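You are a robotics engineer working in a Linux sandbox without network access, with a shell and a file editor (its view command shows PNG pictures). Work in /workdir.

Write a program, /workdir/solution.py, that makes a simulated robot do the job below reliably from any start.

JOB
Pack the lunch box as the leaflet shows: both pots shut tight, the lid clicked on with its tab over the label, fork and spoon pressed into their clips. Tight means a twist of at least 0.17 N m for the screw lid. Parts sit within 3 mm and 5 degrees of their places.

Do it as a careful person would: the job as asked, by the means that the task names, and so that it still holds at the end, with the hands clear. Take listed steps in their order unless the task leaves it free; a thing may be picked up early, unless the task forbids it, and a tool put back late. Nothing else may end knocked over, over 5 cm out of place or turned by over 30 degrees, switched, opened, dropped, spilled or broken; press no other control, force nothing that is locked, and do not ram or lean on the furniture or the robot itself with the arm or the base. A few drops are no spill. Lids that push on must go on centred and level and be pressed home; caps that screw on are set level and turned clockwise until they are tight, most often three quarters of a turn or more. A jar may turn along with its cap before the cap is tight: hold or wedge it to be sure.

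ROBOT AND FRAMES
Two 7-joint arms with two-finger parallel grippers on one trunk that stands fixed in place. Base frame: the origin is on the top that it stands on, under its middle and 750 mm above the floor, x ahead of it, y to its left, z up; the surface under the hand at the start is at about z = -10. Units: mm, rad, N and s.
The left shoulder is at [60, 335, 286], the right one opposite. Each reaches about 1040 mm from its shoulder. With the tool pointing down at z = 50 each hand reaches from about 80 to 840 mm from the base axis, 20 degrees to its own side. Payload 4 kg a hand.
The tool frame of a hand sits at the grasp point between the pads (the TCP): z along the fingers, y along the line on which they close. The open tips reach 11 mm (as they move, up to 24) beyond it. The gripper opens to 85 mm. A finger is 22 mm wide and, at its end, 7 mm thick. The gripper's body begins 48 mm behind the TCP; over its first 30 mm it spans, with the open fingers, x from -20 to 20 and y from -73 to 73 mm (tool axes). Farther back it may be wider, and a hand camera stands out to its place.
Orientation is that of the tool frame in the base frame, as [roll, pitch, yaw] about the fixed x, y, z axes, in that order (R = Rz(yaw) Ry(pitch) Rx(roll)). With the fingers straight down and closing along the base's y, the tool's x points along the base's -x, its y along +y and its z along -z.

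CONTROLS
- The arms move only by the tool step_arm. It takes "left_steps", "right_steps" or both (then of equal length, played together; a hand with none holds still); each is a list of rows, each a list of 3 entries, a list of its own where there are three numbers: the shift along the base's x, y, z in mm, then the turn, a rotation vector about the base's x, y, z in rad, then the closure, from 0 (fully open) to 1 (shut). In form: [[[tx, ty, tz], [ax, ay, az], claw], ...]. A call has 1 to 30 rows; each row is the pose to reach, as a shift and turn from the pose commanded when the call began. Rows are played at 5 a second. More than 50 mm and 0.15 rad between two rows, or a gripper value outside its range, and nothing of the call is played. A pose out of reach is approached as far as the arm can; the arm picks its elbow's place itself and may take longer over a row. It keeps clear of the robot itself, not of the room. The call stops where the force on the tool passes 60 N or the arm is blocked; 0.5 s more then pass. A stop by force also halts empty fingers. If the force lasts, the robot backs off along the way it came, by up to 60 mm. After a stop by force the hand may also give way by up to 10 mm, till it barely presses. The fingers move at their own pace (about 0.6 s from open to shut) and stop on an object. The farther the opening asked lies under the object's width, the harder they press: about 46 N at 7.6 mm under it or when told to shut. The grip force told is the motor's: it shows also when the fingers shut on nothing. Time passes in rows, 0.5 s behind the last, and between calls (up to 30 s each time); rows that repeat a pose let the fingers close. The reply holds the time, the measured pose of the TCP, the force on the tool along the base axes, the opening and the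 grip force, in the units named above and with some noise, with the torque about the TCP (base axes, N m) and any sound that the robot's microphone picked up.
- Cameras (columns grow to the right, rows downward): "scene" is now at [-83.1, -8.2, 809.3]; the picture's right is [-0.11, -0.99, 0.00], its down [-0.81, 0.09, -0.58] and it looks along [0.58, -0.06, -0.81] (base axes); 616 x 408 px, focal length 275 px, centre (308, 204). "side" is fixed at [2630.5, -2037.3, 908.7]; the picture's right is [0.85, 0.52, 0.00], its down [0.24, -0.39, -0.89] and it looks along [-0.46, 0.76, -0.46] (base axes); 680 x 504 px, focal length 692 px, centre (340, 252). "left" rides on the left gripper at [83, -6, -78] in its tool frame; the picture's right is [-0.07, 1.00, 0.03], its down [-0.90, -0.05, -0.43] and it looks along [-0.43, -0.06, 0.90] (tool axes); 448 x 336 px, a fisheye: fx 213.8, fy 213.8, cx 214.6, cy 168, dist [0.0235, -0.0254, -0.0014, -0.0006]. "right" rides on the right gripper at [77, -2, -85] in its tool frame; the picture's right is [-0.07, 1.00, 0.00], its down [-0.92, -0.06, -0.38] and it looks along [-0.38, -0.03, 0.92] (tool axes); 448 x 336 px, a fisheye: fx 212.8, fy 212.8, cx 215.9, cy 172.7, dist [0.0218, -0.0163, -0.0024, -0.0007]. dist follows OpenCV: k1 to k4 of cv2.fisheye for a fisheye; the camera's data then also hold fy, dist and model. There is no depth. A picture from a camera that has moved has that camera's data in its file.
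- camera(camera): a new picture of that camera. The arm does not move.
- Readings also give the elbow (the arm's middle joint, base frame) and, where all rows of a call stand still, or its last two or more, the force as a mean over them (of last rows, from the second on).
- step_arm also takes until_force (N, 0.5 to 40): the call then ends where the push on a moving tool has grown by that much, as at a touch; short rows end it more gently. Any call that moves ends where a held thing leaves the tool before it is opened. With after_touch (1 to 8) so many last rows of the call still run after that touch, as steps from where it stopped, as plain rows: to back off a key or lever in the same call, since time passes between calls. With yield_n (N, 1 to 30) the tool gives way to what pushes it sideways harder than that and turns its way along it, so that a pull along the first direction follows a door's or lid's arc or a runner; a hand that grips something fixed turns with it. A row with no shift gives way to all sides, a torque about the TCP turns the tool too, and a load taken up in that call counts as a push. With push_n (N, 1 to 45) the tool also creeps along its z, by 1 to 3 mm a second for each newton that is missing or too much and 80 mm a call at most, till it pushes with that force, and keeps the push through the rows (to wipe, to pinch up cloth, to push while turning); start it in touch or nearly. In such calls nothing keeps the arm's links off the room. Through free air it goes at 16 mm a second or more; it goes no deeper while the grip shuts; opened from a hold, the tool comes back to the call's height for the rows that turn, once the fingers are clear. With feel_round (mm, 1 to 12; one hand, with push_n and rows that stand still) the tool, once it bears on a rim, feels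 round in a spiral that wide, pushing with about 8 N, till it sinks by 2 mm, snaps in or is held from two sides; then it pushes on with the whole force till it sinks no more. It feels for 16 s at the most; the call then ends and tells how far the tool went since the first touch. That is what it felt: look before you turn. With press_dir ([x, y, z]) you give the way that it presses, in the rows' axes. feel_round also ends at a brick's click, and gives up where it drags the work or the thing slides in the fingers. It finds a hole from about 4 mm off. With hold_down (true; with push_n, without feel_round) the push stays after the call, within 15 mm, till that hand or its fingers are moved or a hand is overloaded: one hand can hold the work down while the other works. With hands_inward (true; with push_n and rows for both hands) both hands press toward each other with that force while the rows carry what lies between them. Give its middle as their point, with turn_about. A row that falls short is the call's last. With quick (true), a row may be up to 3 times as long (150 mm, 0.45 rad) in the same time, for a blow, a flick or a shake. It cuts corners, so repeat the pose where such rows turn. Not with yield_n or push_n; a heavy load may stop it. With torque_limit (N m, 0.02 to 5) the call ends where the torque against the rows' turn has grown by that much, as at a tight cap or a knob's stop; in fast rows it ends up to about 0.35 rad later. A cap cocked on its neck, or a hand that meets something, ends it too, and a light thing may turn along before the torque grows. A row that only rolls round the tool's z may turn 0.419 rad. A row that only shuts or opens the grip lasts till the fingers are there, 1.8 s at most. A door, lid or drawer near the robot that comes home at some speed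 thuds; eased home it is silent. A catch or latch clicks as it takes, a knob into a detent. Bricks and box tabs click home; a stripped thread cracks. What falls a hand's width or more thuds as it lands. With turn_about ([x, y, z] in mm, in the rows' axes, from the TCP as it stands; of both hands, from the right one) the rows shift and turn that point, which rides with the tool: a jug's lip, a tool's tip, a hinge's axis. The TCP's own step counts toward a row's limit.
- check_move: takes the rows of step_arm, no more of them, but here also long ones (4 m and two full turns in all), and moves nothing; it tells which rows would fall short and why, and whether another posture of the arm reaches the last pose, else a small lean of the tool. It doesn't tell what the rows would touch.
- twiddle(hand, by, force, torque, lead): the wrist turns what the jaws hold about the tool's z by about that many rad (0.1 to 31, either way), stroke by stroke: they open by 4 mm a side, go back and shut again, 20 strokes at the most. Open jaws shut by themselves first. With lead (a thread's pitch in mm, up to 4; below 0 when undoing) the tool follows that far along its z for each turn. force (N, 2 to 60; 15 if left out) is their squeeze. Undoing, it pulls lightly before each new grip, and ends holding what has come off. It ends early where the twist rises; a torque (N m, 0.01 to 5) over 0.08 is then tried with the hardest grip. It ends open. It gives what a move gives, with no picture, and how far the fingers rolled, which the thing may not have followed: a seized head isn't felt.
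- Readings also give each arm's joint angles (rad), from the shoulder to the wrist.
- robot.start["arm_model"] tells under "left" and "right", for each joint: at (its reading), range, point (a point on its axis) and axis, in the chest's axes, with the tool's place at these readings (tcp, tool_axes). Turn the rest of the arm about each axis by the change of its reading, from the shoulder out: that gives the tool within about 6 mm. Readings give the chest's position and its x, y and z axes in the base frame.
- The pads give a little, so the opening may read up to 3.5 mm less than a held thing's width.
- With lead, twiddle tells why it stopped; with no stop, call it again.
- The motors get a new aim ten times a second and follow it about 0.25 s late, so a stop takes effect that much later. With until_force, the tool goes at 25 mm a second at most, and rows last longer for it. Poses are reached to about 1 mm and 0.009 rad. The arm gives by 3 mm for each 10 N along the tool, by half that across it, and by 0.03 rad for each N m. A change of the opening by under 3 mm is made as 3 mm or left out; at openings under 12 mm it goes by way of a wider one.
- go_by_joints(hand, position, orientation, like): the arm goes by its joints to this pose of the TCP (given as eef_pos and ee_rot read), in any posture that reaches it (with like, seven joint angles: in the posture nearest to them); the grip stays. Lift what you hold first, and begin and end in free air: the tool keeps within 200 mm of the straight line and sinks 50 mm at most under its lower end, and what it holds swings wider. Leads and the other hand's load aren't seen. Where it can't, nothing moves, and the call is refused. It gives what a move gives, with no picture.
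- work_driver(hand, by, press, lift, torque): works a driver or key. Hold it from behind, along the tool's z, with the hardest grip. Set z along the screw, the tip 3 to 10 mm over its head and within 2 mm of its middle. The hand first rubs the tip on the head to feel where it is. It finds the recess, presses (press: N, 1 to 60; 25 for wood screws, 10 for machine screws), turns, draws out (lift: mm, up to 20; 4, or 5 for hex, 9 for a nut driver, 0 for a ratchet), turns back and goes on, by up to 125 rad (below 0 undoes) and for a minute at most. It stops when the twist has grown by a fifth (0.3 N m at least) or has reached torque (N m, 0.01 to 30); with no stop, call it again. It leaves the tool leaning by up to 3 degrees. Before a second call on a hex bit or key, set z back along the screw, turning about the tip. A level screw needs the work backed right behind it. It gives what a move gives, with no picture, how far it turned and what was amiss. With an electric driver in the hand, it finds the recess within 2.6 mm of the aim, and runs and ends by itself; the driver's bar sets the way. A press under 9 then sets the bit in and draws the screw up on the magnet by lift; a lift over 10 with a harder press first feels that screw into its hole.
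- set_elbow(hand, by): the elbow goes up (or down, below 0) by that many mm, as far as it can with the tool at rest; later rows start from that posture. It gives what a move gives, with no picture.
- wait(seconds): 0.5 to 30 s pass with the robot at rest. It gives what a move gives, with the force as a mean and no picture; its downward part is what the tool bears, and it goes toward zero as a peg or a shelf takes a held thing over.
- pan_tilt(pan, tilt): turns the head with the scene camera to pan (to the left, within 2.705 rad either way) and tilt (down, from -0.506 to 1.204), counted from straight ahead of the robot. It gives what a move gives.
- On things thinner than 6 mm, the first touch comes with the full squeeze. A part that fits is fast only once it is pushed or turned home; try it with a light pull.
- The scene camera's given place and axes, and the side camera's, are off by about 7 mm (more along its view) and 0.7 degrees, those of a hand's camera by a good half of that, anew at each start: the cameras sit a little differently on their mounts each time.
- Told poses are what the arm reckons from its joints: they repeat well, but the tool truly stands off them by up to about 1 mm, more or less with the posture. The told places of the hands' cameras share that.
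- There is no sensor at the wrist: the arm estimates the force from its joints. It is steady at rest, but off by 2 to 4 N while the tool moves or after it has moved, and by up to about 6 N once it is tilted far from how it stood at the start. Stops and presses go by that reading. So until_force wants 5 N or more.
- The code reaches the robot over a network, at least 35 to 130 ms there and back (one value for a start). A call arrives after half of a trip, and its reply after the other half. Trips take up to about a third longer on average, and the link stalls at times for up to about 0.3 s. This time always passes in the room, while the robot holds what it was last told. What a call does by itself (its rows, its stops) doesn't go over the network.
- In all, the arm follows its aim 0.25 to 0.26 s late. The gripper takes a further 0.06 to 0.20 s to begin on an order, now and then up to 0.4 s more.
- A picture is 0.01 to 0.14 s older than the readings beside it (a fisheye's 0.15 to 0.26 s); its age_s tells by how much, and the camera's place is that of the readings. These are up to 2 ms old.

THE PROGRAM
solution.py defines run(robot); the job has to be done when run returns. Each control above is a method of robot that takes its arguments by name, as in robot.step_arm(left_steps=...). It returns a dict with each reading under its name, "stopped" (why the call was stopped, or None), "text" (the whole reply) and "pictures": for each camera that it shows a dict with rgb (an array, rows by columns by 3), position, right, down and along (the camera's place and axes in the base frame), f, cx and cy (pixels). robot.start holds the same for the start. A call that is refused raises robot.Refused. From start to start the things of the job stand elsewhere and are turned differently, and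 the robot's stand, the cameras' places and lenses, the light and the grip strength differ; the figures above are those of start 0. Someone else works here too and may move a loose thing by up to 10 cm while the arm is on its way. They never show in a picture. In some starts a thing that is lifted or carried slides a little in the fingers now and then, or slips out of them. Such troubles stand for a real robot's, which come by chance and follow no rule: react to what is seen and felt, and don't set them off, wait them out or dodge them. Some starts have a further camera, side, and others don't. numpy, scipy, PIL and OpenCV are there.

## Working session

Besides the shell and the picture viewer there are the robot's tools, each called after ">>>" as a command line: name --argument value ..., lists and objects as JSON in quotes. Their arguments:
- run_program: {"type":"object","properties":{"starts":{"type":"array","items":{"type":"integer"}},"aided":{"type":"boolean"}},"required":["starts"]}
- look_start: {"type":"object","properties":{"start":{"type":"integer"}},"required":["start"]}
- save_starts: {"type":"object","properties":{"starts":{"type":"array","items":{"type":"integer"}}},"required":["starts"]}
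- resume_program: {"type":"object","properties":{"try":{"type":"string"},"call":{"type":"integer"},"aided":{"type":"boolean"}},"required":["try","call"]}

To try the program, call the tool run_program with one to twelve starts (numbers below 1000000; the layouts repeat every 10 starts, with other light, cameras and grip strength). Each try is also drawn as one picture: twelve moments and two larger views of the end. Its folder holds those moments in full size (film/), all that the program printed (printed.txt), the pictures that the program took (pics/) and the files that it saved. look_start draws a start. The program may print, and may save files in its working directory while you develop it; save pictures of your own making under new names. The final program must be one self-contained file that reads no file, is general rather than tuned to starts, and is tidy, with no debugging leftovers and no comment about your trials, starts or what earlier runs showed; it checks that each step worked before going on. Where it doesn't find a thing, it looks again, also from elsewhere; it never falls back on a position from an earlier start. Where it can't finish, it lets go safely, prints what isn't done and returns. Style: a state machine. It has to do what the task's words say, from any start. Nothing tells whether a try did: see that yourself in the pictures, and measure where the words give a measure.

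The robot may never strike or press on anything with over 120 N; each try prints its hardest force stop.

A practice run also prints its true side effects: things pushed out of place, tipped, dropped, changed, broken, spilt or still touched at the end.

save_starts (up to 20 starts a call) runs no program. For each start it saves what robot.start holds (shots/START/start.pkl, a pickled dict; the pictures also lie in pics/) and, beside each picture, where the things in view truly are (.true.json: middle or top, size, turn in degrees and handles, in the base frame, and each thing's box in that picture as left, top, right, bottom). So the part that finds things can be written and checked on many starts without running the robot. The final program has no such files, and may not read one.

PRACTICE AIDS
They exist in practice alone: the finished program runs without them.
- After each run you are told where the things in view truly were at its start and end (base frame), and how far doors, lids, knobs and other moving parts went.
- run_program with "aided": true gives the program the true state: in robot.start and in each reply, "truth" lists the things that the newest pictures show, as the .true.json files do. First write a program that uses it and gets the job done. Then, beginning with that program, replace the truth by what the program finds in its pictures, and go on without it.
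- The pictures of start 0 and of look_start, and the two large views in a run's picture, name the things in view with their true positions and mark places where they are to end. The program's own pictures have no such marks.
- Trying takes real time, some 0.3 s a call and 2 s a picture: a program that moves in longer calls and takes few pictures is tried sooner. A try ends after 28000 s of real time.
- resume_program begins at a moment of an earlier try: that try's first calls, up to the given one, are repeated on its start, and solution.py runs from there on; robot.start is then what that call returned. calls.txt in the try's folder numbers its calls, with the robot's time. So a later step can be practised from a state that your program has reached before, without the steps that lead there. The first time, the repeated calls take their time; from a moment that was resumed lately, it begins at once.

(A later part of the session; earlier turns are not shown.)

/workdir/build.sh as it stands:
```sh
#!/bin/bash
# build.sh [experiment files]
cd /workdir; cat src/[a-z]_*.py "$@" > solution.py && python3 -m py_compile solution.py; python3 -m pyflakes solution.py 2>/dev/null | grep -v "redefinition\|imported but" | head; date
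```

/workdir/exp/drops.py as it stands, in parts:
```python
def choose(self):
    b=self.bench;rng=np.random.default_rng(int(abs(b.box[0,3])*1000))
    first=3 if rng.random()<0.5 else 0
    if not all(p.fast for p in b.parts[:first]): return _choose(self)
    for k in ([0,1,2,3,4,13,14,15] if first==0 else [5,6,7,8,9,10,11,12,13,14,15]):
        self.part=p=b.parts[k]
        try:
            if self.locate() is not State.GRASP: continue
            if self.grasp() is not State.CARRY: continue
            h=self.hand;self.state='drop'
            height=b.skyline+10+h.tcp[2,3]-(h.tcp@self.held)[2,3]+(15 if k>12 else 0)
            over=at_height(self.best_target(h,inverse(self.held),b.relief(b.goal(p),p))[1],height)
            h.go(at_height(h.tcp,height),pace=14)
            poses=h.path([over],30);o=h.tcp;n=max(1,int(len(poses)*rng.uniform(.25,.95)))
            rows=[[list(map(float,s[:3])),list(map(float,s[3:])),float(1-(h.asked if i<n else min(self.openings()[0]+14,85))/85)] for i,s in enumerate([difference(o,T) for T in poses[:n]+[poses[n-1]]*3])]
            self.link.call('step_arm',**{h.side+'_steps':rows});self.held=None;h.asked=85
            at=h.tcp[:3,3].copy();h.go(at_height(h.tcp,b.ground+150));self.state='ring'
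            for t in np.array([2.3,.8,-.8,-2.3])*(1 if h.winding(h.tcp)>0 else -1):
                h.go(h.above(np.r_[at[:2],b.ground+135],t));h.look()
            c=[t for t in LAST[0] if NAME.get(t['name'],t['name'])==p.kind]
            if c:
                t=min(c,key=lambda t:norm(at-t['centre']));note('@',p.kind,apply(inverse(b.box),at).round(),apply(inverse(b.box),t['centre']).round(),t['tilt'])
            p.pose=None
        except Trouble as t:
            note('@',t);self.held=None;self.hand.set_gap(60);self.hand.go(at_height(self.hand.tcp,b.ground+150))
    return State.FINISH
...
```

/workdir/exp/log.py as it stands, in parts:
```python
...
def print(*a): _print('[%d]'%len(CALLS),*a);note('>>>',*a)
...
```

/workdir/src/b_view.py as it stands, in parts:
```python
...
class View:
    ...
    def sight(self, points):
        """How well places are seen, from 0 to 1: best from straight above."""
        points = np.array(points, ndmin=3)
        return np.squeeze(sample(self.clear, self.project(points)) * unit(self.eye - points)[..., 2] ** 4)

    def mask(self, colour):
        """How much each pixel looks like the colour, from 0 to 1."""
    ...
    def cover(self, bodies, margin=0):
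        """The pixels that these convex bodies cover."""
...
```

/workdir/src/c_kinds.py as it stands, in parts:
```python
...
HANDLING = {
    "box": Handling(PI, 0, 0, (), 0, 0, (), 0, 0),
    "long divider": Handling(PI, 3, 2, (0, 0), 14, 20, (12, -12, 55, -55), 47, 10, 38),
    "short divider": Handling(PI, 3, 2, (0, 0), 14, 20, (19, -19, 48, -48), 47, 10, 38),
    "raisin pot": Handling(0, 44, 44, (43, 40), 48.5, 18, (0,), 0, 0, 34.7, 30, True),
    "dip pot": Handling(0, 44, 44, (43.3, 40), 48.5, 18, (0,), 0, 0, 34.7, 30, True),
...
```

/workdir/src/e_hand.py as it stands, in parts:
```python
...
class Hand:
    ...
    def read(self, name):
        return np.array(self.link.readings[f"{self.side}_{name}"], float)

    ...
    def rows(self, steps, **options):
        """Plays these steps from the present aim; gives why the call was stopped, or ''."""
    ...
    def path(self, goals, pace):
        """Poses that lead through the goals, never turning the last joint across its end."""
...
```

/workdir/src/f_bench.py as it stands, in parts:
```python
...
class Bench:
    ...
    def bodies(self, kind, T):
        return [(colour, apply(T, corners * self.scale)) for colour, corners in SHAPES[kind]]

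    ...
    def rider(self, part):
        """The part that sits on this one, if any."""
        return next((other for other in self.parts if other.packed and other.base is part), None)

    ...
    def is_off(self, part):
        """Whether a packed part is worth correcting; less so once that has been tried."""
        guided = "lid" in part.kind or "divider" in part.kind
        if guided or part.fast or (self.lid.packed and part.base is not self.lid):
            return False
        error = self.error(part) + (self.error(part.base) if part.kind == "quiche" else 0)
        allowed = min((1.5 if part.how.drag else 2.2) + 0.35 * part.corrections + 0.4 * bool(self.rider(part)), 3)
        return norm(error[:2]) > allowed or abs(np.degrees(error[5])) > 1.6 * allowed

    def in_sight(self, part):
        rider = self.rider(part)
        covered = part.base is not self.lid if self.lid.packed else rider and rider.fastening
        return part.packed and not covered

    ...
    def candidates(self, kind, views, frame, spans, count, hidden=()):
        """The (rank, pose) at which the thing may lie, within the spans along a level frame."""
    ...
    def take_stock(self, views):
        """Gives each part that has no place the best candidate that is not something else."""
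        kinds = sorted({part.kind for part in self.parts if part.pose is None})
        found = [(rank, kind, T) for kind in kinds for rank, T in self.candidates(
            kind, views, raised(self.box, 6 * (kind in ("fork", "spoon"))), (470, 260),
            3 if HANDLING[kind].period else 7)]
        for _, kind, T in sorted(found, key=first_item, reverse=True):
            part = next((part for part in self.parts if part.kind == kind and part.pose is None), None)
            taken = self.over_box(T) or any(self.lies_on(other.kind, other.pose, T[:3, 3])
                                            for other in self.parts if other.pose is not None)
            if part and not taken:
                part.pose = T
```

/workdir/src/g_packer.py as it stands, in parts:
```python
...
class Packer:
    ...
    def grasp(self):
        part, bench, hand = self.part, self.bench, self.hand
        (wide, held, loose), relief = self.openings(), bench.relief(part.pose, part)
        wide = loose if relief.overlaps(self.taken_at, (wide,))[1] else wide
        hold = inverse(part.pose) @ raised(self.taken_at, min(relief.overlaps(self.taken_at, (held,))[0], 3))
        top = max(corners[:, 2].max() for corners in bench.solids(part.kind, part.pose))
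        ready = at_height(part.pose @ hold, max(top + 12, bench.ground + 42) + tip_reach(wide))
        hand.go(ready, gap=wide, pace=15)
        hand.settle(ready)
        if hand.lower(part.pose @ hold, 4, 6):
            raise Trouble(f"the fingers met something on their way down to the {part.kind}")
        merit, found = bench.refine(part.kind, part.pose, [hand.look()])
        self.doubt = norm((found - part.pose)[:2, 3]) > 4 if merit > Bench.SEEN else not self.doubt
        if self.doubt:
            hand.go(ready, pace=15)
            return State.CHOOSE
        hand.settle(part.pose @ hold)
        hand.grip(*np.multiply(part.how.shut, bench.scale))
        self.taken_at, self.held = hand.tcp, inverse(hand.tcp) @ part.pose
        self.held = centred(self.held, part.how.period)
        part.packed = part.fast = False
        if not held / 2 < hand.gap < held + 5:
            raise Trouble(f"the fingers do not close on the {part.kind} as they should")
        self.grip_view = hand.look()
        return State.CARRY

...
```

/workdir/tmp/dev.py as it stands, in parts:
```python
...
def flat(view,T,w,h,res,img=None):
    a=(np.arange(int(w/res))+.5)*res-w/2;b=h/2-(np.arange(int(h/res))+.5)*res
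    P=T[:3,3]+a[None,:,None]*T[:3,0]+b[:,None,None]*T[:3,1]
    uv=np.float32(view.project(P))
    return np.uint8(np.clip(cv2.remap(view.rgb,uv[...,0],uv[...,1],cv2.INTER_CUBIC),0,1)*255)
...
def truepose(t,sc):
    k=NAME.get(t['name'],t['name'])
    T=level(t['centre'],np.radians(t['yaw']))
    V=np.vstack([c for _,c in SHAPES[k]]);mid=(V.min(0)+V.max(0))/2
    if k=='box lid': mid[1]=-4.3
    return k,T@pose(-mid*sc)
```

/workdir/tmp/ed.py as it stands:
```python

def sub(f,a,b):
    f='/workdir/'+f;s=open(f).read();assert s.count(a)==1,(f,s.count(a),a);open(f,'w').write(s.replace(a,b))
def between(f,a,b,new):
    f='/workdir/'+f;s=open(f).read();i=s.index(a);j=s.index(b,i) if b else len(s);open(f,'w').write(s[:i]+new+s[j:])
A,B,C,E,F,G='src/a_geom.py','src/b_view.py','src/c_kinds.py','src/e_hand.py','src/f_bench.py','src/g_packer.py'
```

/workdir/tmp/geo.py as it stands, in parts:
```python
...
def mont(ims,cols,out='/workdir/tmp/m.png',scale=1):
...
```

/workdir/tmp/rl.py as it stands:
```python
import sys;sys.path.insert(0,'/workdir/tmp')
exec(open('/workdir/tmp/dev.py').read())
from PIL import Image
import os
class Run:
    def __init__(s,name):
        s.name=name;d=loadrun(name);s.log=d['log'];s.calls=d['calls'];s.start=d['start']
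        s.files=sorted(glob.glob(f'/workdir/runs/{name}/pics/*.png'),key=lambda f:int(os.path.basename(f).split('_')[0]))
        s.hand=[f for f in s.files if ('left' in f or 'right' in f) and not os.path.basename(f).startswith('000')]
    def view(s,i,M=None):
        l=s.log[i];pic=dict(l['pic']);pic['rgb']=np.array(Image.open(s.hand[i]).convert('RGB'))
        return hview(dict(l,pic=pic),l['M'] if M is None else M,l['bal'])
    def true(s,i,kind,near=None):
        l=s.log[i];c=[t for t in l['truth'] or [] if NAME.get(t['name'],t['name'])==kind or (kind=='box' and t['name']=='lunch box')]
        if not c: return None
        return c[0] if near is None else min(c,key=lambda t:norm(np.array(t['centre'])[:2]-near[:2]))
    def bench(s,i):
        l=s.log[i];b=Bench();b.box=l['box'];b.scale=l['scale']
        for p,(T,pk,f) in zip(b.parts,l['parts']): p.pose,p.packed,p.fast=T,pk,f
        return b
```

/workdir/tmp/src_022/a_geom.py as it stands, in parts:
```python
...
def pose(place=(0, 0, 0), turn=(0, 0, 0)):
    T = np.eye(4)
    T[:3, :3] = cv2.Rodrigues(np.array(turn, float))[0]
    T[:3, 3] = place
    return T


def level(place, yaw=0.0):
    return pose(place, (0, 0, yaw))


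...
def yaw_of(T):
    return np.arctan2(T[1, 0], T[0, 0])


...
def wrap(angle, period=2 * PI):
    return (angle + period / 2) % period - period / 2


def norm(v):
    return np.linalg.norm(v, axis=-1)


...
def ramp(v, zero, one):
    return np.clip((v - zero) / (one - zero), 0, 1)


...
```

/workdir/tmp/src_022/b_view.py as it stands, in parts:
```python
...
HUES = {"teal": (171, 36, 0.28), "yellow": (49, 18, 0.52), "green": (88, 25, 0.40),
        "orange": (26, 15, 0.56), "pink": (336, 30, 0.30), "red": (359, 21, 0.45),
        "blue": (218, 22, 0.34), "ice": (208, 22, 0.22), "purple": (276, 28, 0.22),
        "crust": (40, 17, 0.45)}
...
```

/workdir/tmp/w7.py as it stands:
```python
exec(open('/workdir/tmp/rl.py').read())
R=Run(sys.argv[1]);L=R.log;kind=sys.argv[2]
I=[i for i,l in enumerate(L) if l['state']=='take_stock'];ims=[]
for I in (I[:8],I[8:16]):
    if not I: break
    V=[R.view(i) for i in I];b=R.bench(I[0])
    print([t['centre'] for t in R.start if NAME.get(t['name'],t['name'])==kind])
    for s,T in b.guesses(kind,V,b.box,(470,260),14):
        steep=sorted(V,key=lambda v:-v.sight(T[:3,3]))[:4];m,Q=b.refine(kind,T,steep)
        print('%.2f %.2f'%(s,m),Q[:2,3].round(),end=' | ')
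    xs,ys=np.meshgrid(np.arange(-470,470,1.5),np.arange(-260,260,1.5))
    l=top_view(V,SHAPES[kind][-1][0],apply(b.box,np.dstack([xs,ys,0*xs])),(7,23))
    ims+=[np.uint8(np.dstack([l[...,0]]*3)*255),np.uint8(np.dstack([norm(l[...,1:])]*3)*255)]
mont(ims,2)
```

```bash
cd /workdir && cat > tmp/w9.py <<'E'
exec(open('/workdir/tmp/rl.py').read())
from collections import defaultdict
S=defaultdict(list)
for name in sys.argv[1:]:
    R=Run(name);L=R.log;I=[i for i,l in enumerate(L) if l['state']=='take_stock'][:8];b=R.bench(I[0]);V=[R.view(i) for i in I]
    seen={(t['name'],round(t['centre'][0]/30),round(t['centre'][1]/30)):t for i in I for t in L[i]['truth']}
    for t in seen.values():
        k,T=truepose(t,b.scale);col,C=[x for x in b.bodies(k,T) if x[0]][0];rows=[];bg=[]
        for v in sorted(V,key=lambda v:-v.sight(T[:3,3]))[:3]:
            m=v.cover([C],-1)*v.clear>0;mid=HUES.get(col,(0,))[0]
            if m.sum()>10: rows.append(np.c_[wrap(v.hsv[0][m]-mid,360)+mid,v.hsv[1][m]/(1-.4*ramp(v.hsv[2][m],.8,.95)),v.hsv[2][m],v.mask(col)[m]])
            if k=='snap lid':
                m=(v.cover([C],6)-v.cover([C],2))*v.clear>0;bg.append(np.c_[wrap(v.hsv[0][m],360),v.hsv[1][m],v.hsv[2][m],v.mask('crust')[m]])
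        if rows: S[k].append(np.median(np.vstack(rows),0))
        if bg: S['board'].append(np.median(np.vstack(bg),0))
for k,A in S.items():
    A=np.sort(np.array(A),0);print('%-14s'%k,'hue',A[[0,1,len(A)//2,-2,-1],0].round(),'sat',A[[0,1,len(A)//2,-2,-1],1],'val',A[[0,len(A)//2,-1],2],'m',A[:2,3])
E
python3 tmp/w9.py $(ls runs | grep "^019\|^022\|^023")
```

```text
long divider   hue [42. 42. 49. 54. 54.] sat [0.71 0.71 0.81 0.91 0.92] val [0.24 0.35 0.49] m [1. 1.]
short divider  hue [73. 75. 83. 90. 90.] sat [0.53 0.54 0.66 0.76 0.83] val [0.34 0.54 0.8 ] m [1. 1.]
dip pot        hue [-163. -161.   54.  132.  154.] sat [0.05 0.07 0.12 0.24 0.25] val [0.68 0.94 1.06] m [0.64 0.82]
raisin pot     hue [-17. -11.  12.  27.  28.] sat [0.12 0.13 0.3  0.49 0.57] val [0.24 0.35 0.47] m [0. 0.]
baking cup     hue [326. 327. 342. 353. 356.] sat [0.47 0.47 0.55 0.64 0.66] val [0.45 0.64 0.78] m [1. 1.]
quiche         hue [35. 35. 42. 56. 57.] sat [0.33 0.36 0.57 0.88 0.89] val [0.63 0.82 0.96] m [0.32 0.45]
clementine     hue [15. 18. 26. 31. 32.] sat [0.67 0.68 0.85 0.96 1.08] val [0.61 0.8  0.97] m [0.96 1.  ]
ice pack       hue [193. 199. 205. 212. 214.] sat [0.48 0.5  0.73 0.93 0.95] val [0.69 0.95 1.11] m [1. 1.]
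snap lid       hue [213. 214. 219. 223. 223.] sat [0.55 0.58 0.66 1.05 1.07] val [0.57 0.78 0.97] m [1. 1.]
board          hue [16. 18. 29. 44. 46.] sat [0.11 0.14 0.2  0.26 0.29] val [0.3  0.42 0.61] m [0. 0.]
screw lid      hue [348. 348. 361. 370. 371.] sat [0.61 0.63 0.73 0.8  1.04] val [0.51 0.79 0.87] m [1. 1.]
box lid        hue [171. 174. 184. 191. 195.] sat [0.47 0.48 0.55 0.66 0.68] val [0.37 0.57 0.66] m [1. 1.]
fork           hue [37. 40. 48. 55. 61.] sat [0.56 0.59 0.73 1.02 1.06] val [0.71 0.82 1.01] m [0.74 0.92]
spoon          hue [260. 264. 269. 274. 274.] sat [0.35 0.37 0.43 0.53 0.55] val [0.44 0.65 0.94] m [1. 1.]
```

```bash
cd /workdir && python3 - <<'E'
exec(open('tmp/ed.py').read())
between(B,'HUES = {','class View','''HUES = {"teal": (173, 36, 0.20, 0.36), "yellow": (49, 19, 0.36, 0.58), "green": (88, 25, 0.27, 0.45),
        "orange": (25, 15, 0.42, 0.62), "pink": (336, 30, 0.22, 0.38), "red": (359, 21, 0.35, 0.52),
        "blue": (218, 22, 0.26, 0.42), "ice": (208, 22, 0.14, 0.30), "purple": (276, 28, 0.14, 0.30),
        "crust": (44, 22, 0.20, 0.55)}


''')
E
time python3 tmp/reg.py stock 0,1,2 019_start0 019_start5 019_start7 | tail -9; python3 tmp/w7.py 019_start7 "short divider"
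```

```text
ice pack       | st m 0.89 0.89 e 1.1 1.6 lead 1.43
long divider   | st m 0.83 0.84 e 1.1 1.8 lead 1.46
quiche         | st m 0.79 0.86 e 1.2 2.2 lead 1.20
raisin pot     | st m 0.71 0.72 e 1.1 1.4 lead 1.06
screw lid      | st m 1.00 1.00 e 1.0 1.9 lead 1.60
short divider  | st m 0.00 0.96 e 1.3 99.0 lead 0.00
snap lid       | st m 1.00 1.00 e 0.6 0.9 lead 1.75
spoon          | st m 0.96 0.97 e 1.2 2.5 lead 1.69
019_7/2 stock short divider 0.00 99.0
[[600.0, -119.0, 25.0], [584.0, 47.0, 25.0]]
0.69 0.98 [ 601. -118.] | 0.60 0.99 [585.  47.] | 0.53 0.67 [ 611. -152.] | 0.51 0.73 [591. -88.] | 0.45 0.64 [565.  78.] | 0.41 0.66 [603.  18.] | 0.36 0.00 [329. -26.] | 0.36 0.49 [ 623. -192.] | 0.36 0.00 [334. -92.] | 0.34 0.49 [545. 109.] | 0.34 0.45 [579. -49.] | 0.32 0.00 [ 336. -124.] | 0.32 0.00 [329. -25.] | 0.29 0.00 [382. -42.] | [[600.0, -119.0, 25.0], [584.0, 47.0, 25.0]]
0.43 0.40 [458.   5.] | 0.41 0.51 [466. -64.] | 0.31 0.04 [387. -58.] | 0.30 0.00 [545. -45.] | 0.30 0.00 [378. -22.] | 0.28 0.42 [496.   6.] | 0.28 0.00 [542.   2.] | 0.28 0.23 [417.   3.] | 0.26 0.35 [510. -59.] | 0.26 0.35 [426. -69.] | 0.26 0.00 [ 476. -138.] | 0.26 0.00 [552. -80.] | 0.26 0.00 [391. -95.] | 0.25 0.00 [374.  17.] | 
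real	1m9.516s
user	2m3.830s
sys	0m0.715s
```

```bash
cd /workdir && python3 - <<'E'
exec(open('tmp/ed.py').read())
sub(F,'''        kinds = sorted({part.kind for part in self.parts if part.pose is None})
        found = [(rank, kind, T) for kind in kinds for rank, T in self.candidates(''','''        kinds = [part.kind for part in self.parts if part.pose is None]
        found = [(rank, kind, T) for kind in sorted(set(kinds)) for rank, T in self.candidates(''')
sub(F,'3 if HANDLING[kind].period else 7)]','3 * kinds.count(kind) if HANDLING[kind].period else 7)]')
E
time python3 tmp/reg.py close 0,1,2 $(ls runs | grep "^022")
```

```text
baking cup     | ch m 0.80 0.89 e 0.6 1.3 | gr m 0.25 0.35 e 2.5 4.8 | lo m 0.79 0.99 e 0.7 1.5
baking cup*    | ch m 0.26 0.49 e 0.9 2.1
box lid        | ch m 0.90 0.92 e 0.6 1.2 | gr m 0.85 0.87 e 0.9 1.4 | lo m 0.89 0.92 e 0.6 0.9
clementine     | ch m 0.80 0.87 e 1.0 1.8 | gr m 0.41 0.57 e 0.7 2.2 | lo m 0.80 0.84 e 0.9 1.8
dip pot        | ch m 0.84 0.85 e 0.6 1.1 | gr m 0.78 0.84 e 0.9 1.4 | lo m 0.91 0.91 e 0.6 1.3
fork           | ch m 0.66 0.75 e 0.7 1.6 | gr m 0.88 0.89 e 0.5 1.0 | lo m 0.83 0.89 e 0.6 1.8
ice pack       | ch m 0.88 0.91 e 0.6 1.2 | gr m 0.49 0.85 e 0.7 1.2 | lo m 0.73 0.89 e 0.5 1.0
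long divider   | ch m 0.87 0.90 e 0.6 1.1 | gr m 0.88 0.90 e 1.0 2.8 | lo m 0.76 0.85 e 0.7 1.3
quiche         | ch m 0.51 0.66 e 0.9 2.4 | gr m 0.15 0.44 e 1.0 2.6 | lo m 0.63 0.84 e 0.5 1.3
raisin pot     | ch m 0.65 0.88 e 0.7 1.8 | gr m 0.55 0.66 e 0.5 0.9 | lo m 0.73 0.77 e 0.5 0.9
screw lid      | ch m 0.63 0.69 e 0.9 2.4 | gr m 0.57 0.67 e 0.6 0.9 | lo m 0.85 0.90 e 0.8 1.5
short divider  | ch m 0.69 0.74 e 2.3 5.5 | gr m 0.64 0.87 e 0.8 1.7 | lo m 0.75 0.85 e 0.7 1.6
snap lid       | ch m 0.59 0.67 e 1.0 2.1 | gr m 0.48 0.57 e 0.6 1.3 | lo m 0.71 0.74 e 0.7 1.3
spoon          | ch m 0.61 0.67 e 0.9 2.1 | gr m 0.92 0.92 e 1.1 3.7 | lo m 0.91 0.92 e 1.0 1.9
022_21:599/0 grasp baking cup 0.40 3.1; 022_21:970/0 grasp spoon 0.93 3.7; 022_21:599/1 grasp baking cup 0.36 3.4; 022_21:970/1 grasp spoon 0.93 3.3; 022_21:599/2 grasp baking cup 0.46 2.5; 022_21:783/2 grasp quiche 0.40 1.1; 022_21:970/2 grasp spoon 0.93 3.5; 022_22:507/0 grasp baking cup 0.47 2.4; 022_22:507/1 grasp baking cup 0.47 2.4; 022_22:664/2 check baking cup* 0.40 1.0; 022_23:637/0 grasp baking cup 0.34 3.3; 022_23:673/0 grasp baking cup 0.37 4.1; 022_23:637/1 grasp baking cup 0.38 3.6; 022_23:673/1 grasp baking cup 0.38 3.3; 022_23:637/2 grasp baking cup 0.40 1.3; 022_23:673/2 grasp baking cup 0.33 3.7; 022_24:547/0 grasp baking cup 0.44 4.5; 022_24:547/1 grasp baking cup 0.49 4.8; 022_24:547/2 grasp baking cup 0.40 4.7; 022_24:643/2 grasp quiche 0.47 2.1; 022_25:486/0 grasp baking cup 0.35 4.2; 022_25:486/1 grasp baking cup 0.34 1.8; 022_25:486/2 grasp baking cup 0.37 4.2; 022_25:657/2 grasp quiche 0.46 0.6; 022_26:498/0 grasp baking cup 0.45 1.9; 022_27:471/0 grasp baking cup 0.37 4.0; 022_27:506/0 grasp baking cup 0.39 1.0; 022_27:471/1 grasp baking cup 0.41 3.9; 022_27:506/1 grasp baking cup 0.39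 1.0; 022_27:650/1 grasp clementine 0.41 1.3; 022_27:669/1 check baking cup* 0.26 0.9; 022_27:702/1 check baking cup* 0.36 1.5; 022_27:702/1 check baking cup* 0.34 0.8; 022_27:737/1 check baking cup* 0.32 1.2; 022_27:737/1 check baking cup* 0.35 0.4; 022_27:471/2 grasp baking cup 0.25 4.2; 022_27:506/2 grasp baking cup 0.26 1.2; 022_27:540/2 grasp quiche 0.25 1.6; 022_28:491/0 grasp baking cup 0.35 3.0; 022_28:526/0 grasp baking cup 0.44 1.4; 022_28:636/0 grasp quiche 0.40 0.8; 022_28:491/1 grasp baking cup 0.39 2.8; 022_28:526/1 grasp baking cup 0.44 2.3; 022_28:636/1 grasp quiche 0.29 1.6; 022_28:767/1 check baking cup* 0.38 0.7; 022_28:491/2 grasp baking cup 0.38 2.7; 022_28:526/2 grasp baking cup 0.48 1.3; 022_28:619/2 grasp quiche 0.37 0.9; 022_28:636/2 grasp quiche 0.15 2.4
real	1m4.397s
user	2m3.272s
sys	0m3.056s
```

```bash
cd /workdir && python3 - <<'E'
exec(open('tmp/ed.py').read())
sub(G,'''        self.doubt = norm((found - part.pose)[:2, 3]) > 4 if merit > Bench.SEEN else not self.doubt
''','''        moved = merit < 0.2 or (merit > 0.6 and norm((found - part.pose)[:2, 3]) > 4)
        self.doubt = moved and not self.doubt
''')
between(F,'        guided = "lid" in part.kind','    def in_sight','''        if "divider" in part.kind:
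            return abs(self.error(part)[:3] @ part.pose[:3, 1]) > 1.8 + 0.35 * part.corrections
        if "lid" in part.kind or part.fast or (self.lid.packed and part.base is not self.lid):
            return False
        error = self.error(part) + (self.error(part.base) if part.kind == "quiche" else 0)
        allowed = min((1.5 if part.how.drag else 2.2) + 0.35 * part.corrections + 0.4 * bool(self.rider(part)), 3)
        return norm(error[:2]) > allowed or abs(np.degrees(error[5])) > 1.6 * allowed

''')
sub('exp/drops.py','first=3 if rng.random()<0.5 else 0','first=3')
sub('exp/drops.py','[5,6,7,8,9,10,11,12,13,14,15]','[5,6,7,8,9,10,11,12,14,15]')
sub('exp/drops.py',"        self.part=p=b.parts[k]\n","        self.part=p=b.parts[k]\n        if p.base: p.place=p.place+p.base.place;p.base=None\n")
E
grep -h "^ *[0-9]* *[0-9.]* check" runs/022*/trace.txt runs/019*/trace.txt | grep -o "lon\[[^]]*\][-0-9.]*\|sho\[[^]]*\][-0-9.]*" | sort -u | python3 -c "
import sys,re,numpy as np
L=[(l[:3],[float(x) for x in re.findall(r'-?\d+\.\d*',l)]) for l in sys.stdin]
print(np.sort([abs(v[1]) for k,v in L if k=='lon'])[-4:],np.sort([abs(v[0]) for k,v in L if k=='sho'])[-6:])"; ./build.sh exp/log.py exp/drops.py
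```

```text
[0.3 0.3 0.4 0.5] [0.6 0.6 0.6 0.6 0.7 0.8]
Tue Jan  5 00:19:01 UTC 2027
```

>>> run_program --starts '[35,36,37,38]' --aided true

```text
start 35: the program ran to its end; ended at 647 s after 399 calls; force stops 0; side effects: none; picture: runs/024_start35/film.png
truly, at the start (base frame, mm): long divider middle [327.0, -14.0, 25.0], turned -82.0 degrees; short divider middle [582.0, -90.0, 25.0], turned -59.0 degrees; short divider middle [570.0, 102.0, 25.0], turned -78.0 degrees; dip pot middle [424.0, 354.0, 23.0], turned 171.0 degrees; raisin pot middle [363.0, 317.0, 23.0], turned 3.0 degrees; baking cup middle [468.0, 180.0, 16.0], turned 98.0 degrees; mini quiche middle [300.0, 311.0, 18.0], turned 127.0 degrees; baking cup middle [456.0, 264.0, 16.0], turned 98.0 degrees; mini quiche middle [312.0, 137.0, 18.0], turned -159.0 degrees; clementine middle [308.0, 227.0, 25.0], turned -172.0 degrees; ice pack middle [529.0, 264.0, 18.0], turned 5.0 degrees; snap lid middle [382.0, 243.0, 11.0], turned 167.0 degrees; screw lid middle [403.0, 163.0, 11.0], turned -8.0 degrees; lunch box lid middle [439.0, -279.0, 20.0], turned -80.0 degrees; lunch fork middle [568.0, -249.0, 16.0], turned -70.0 degrees; lunch spoon middle [605.0, -246.0, 17.0], turned 102.0 degrees
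truly, at the end (base frame, mm): long divider middle [445.0, 3.0, 29.0], turned -81.0 degrees; short divider middle [451.0, -32.0, 29.0], turned 9.0 degrees; short divider middle [440.0, 38.0, 29.0], turned 9.0 degrees; dip pot middle [424.0, 354.0, 23.0], turned 171.0 degrees; raisin pot middle [363.0, 317.0, 23.0], turned 3.0 degrees; baking cup middle [464.0, 174.0, 16.0], turned 107.0 degrees; mini quiche middle [375.0, 121.0, 26.0], turned 167.0 degrees; baking cup middle [476.0, 220.0, 28.0], turned 123.0 degrees; mini quiche middle [310.0, 136.0, 18.0], turned -159.0 degrees; clementine middle [416.0, 193.0, 26.0], turned 93.0 degrees; ice pack middle [500.0, 333.0, 18.0], turned 5.0 degrees; snap lid middle [408.0, 5.0, 15.0], turned -66.0 degrees; screw lid middle [446.0, 40.0, 54.0], turned 47.0 degrees; lunch box lid middle [439.0, -279.0, 20.0], turned -80.0 degrees; lunch fork middle [503.0, -45.0, 42.0], turned 61.0 degrees; lunch spoon middle [522.0, -158.0, 9.0], turned 100.0 degrees
[399] Not done: raisin pot, dip pot, screw lid, snap lid, baking cup, baking cup, quiche, quiche, ice pack, clementine, box lid, fork, spoon

start 36: the program ran to its end; ended at 647 s after 420 calls; force stops 0; side effects: lb fork was dropped, not set down; picture: runs/024_start36/film.png
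truly, at the start (base frame, mm): long divider middle [342.0, -123.0, 21.0], turned -53.0 degrees; short divider middle [559.0, -59.0, 21.0], turned 116.0 degrees; short divider middle [480.0, 109.0, 21.0], turned -50.0 degrees; dip pot middle [229.0, 200.0, 19.0], turned -152.0 degrees; raisin pot middle [187.0, 75.0, 19.0], turned 43.0 degrees; baking cup middle [371.0, 108.0, 13.0], turned 127.0 degrees; mini quiche middle [165.0, 157.0, 15.0], turned -122.0 degrees; baking cup middle [321.0, 175.0, 13.0], turned 127.0 degrees; mini quiche middle [394.0, 210.0, 15.0], turned -152.0 degrees; clementine middle [239.0, -7.0, 21.0], turned -141.0 degrees; ice pack middle [266.0, 253.0, 14.0], turned -38.0 degrees; snap lid middle [272.0, 122.0, 8.0], turned -16.0 degrees; screw lid middle [303.0, 43.0, 8.0], turned 31.0 degrees; lunch box lid middle [564.0, -274.0, 16.0], turned 133.0 degrees; lunch fork middle [649.0, -208.0, 13.0], turned 127.0 degrees; lunch spoon middle [700.0, -176.0, 13.0], turned 124.0 degrees
truly, at the end (base frame, mm): long divider middle [436.0, -54.0, 25.0], turned -53.0 degrees; short divider middle [415.0, -26.0, 25.0], turned -143.0 degrees; short divider middle [457.0, -82.0, 25.0], turned 37.0 degrees; dip pot middle [229.0, 200.0, 19.0], turned -152.0 degrees; raisin pot middle [187.0, 75.0, 19.0], turned 43.0 degrees; baking cup middle [401.0, 37.0, 31.0], turned 36.0 degrees; mini quiche middle [301.0, 21.0, 23.0], turned -100.0 degrees; baking cup middle [412.0, 21.0, 30.0], turned 122.0 degrees; mini quiche middle [462.0, -36.0, 18.0], turned -132.0 degrees; clementine middle [360.0, -19.0, 25.0], turned 148.0 degrees; ice pack middle [369.0, 103.0, 14.0], turned -47.0 degrees; snap lid middle [305.0, 23.0, 8.0], turned 112.0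 degrees; screw lid middle [328.0, 71.0, 8.0], turned 32.0 degrees; lunch box lid middle [564.0, -274.0, 16.0], turned 133.0 degrees; lunch fork middle [593.0, -165.0, 9.0], turned 138.0 degrees; lunch spoon middle [629.0, -123.0, 13.0], turned 115.0 degrees
[420] Not done: raisin pot, dip pot, screw lid, snap lid, baking cup, baking cup, quiche, quiche, ice pack, clementine, box lid, fork, spoon

start 37: the program ran to its end; ended at 735 s after 434 calls; force stops 0; side effects: lb fork was dropped, not set down; picture: runs/024_start37/film.png
truly, at the start (base frame, mm): long divider middle [332.0, -60.0, 25.0], turned -86.0 degrees; short divider middle [600.0, -119.0, 25.0], turned -73.0 degrees; short divider middle [584.0, 47.0, 25.0], turned -58.0 degrees; dip pot middle [354.0, 110.0, 24.0], turned 37.0 degrees; raisin pot middle [459.0, 330.0, 24.0], turned 132.0 degrees; baking cup middle [493.0, 146.0, 17.0], turned 96.0 degrees; mini quiche middle [571.0, 245.0, 19.0], turned -143.0 degrees; baking cup middle [484.0, 232.0, 17.0], turned 96.0 degrees; mini quiche middle [319.0, 308.0, 19.0], turned 173.0 degrees; clementine middle [319.0, 234.0, 26.0], turned -167.0 degrees; ice pack middle [397.0, 321.0, 18.0], turned 103.0 degrees; snap lid middle [428.0, 133.0, 11.0], turned 33.0 degrees; screw lid middle [418.0, 201.0, 11.0], turned 175.0 degrees; lunch box lid middle [445.0, -287.0, 20.0], turned 86.0 degrees; lunch fork middle [582.0, -279.0, 17.0], turned -83.0 degrees; lunch spoon middle [620.0, -280.0, 17.0], turned 96.0 degrees
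truly, at the end (base frame, mm): long divider middle [463.0, -34.0, 29.0], turned -84.0 degrees; short divider middle [467.0, -70.0, 29.0], turned -174.0 degrees; short divider middle [459.0, 2.0, 29.0], turned 5.0 degrees; dip pot middle [352.0, 111.0, 24.0], turned 37.0 degrees; raisin pot middle [459.0, 330.0, 24.0], turned 132.0 degrees; baking cup middle [496.0, 33.0, 21.0], turned 16.0 degrees; mini quiche middle [540.0, 138.0, 19.0], turned 171.0 degrees; baking cup middle [423.0, -29.0, 21.0], turned 145.0 degrees; mini quiche middle [370.0, 193.0, 26.0], turned 175.0 degrees; clementine middle [422.0, 102.0, 30.0], turned -57.0 degrees; ice pack middle [456.0, 153.0, 18.0], turned 99.0 degrees; snap lid middle [427.0, 43.0, 15.0], turned -16.0 degrees; screw lid middle [492.0, -40.0, 15.0], turned -126.0 degrees; lunch box lid middle [445.0, -287.0, 20.0], turned 86.0 degrees; lunch fork middle [549.0, -225.0, 16.0], turned -128.0 degrees; lunch spoon middle [453.0, -59.0, 46.0], turned 128.0 degrees
[434] Not done: raisin pot, dip pot, screw lid, snap lid, baking cup, baking cup, quiche, quiche, ice pack, clementine, box lid, fork, spoon

start 38: the program ran to its end; ended at 719 s after 450 calls; force stops 0; side effects: none; picture: runs/024_start38/film.png
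truly, at the start (base frame, mm): long divider middle [322.0, -49.0, 26.0], turned 96.0 degrees; short divider middle [571.0, -62.0, 26.0], turned 111.0 degrees; short divider middle [560.0, 112.0, 26.0], turned -58.0 degrees; dip pot middle [309.0, 207.0, 24.0], turned -26.0 degrees; raisin pot middle [367.0, 339.0, 24.0], turned 178.0 degrees; baking cup middle [473.0, 166.0, 17.0], turned 98.0 degrees; mini quiche middle [306.0, 142.0, 19.0], turned 104.0 degrees; baking cup middle [461.0, 251.0, 17.0], turned 98.0 degrees; mini quiche middle [547.0, 263.0, 19.0], turned 153.0 degrees; clementine middle [315.0, 297.0, 26.0], turned 167.0 degrees; ice pack middle [445.0, 342.0, 19.0], turned -15.0 degrees; snap lid middle [409.0, 150.0, 12.0], turned -44.0 degrees; screw lid middle [372.0, 240.0, 12.0], turned -3.0 degrees; lunch box lid middle [437.0, -263.0, 21.0], turned -86.0 degrees; lunch fork middle [567.0, -257.0, 18.0], turned 98.0 degrees; lunch spoon middle [618.0, -266.0, 18.0], turned 112.0 degrees
truly, at the end (base frame, mm): long divider middle [453.0, -15.0, 30.0], turned 97.0 degrees; short divider middle [457.0, -51.0, 30.0], turned 7.0 degrees; short divider middle [449.0, 20.0, 30.0], turned 7.0 degrees; dip pot middle [306.0, 205.0, 24.0], turned -27.0 degrees; raisin pot middle [367.0, 339.0, 24.0], turned 178.0 degrees; baking cup middle [426.0, 48.0, 46.0], turned 80.0 degrees; mini quiche middle [354.0, 111.0, 27.0], turned 79.0 degrees; baking cup middle [475.0, 114.0, 31.0], turned 129.0 degrees; mini quiche middle [481.0, 161.0, 27.0], turned -177.0 degrees; clementine middle [350.0, 258.0, 31.0], turned 122.0 degrees; ice pack middle [415.0, 224.0, 19.0], turned 146.0 degrees; snap lid middle [418.0, 51.0, 16.0], turned -84.0 degrees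; screw lid middle [486.0, -3.0, 16.0], turned -70.0 degrees; lunch box lid middle [437.0, -263.0, 21.0], turned -86.0 degrees; lunch fork middle [513.0, -72.0, 55.0], turned 98.0 degrees; lunch spoon middle [508.0, -148.0, 44.0], turned 117.0 degrees
[450] Not done: raisin pot, dip pot, screw lid, snap lid, baking cup, baking cup, quiche, quiche, ice pack, clementine, box lid, fork, spoon
```

```bash
cd /workdir && cat > tmp/rings.py <<'E'
exec(open('/workdir/tmp/rl.py').read())
def rings(names):
    for name in names:
        R=Run(name);L=R.log
        for i,l in enumerate(L):
            if l['state']=='ring' and L[i-1]['state']!='ring':
                b=R.bench(i);p=b.parts[l['part']];t=None
                for j in range(i,i+4): t=R.true(j,p.kind,l['tcp'][:3,3]) or t
                if t: yield name,R,i,b,p,t
ALL=sorted(os.path.basename(f) for f in glob.glob('/workdir/runs/02[34]_*'))
E
cat > tmp/x1.py <<'E'
exec(open('/workdir/tmp/rings.py').read())
ims=[]
for n,(name,R,i,b,p,t) in enumerate(sorted(rings(ALL),key=lambda r:r[4].kind)):
    v=max((R.view(j) for j in range(i,i+4)),key=lambda v:v.sight(t['centre']));r=max(t['size'])*.55+8
    im=flat(v,level(t['centre'],yaw_of(b.box)),2*r,2*r,2*r/120.01);cv2.putText(im,'%d: %d'%(n,t['tilt']),(2,12),0,.45,(255,255,255));ims.append(im)
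mont(ims,11)
E
python3 tmp/x1.py
```

```text
(no output)
```

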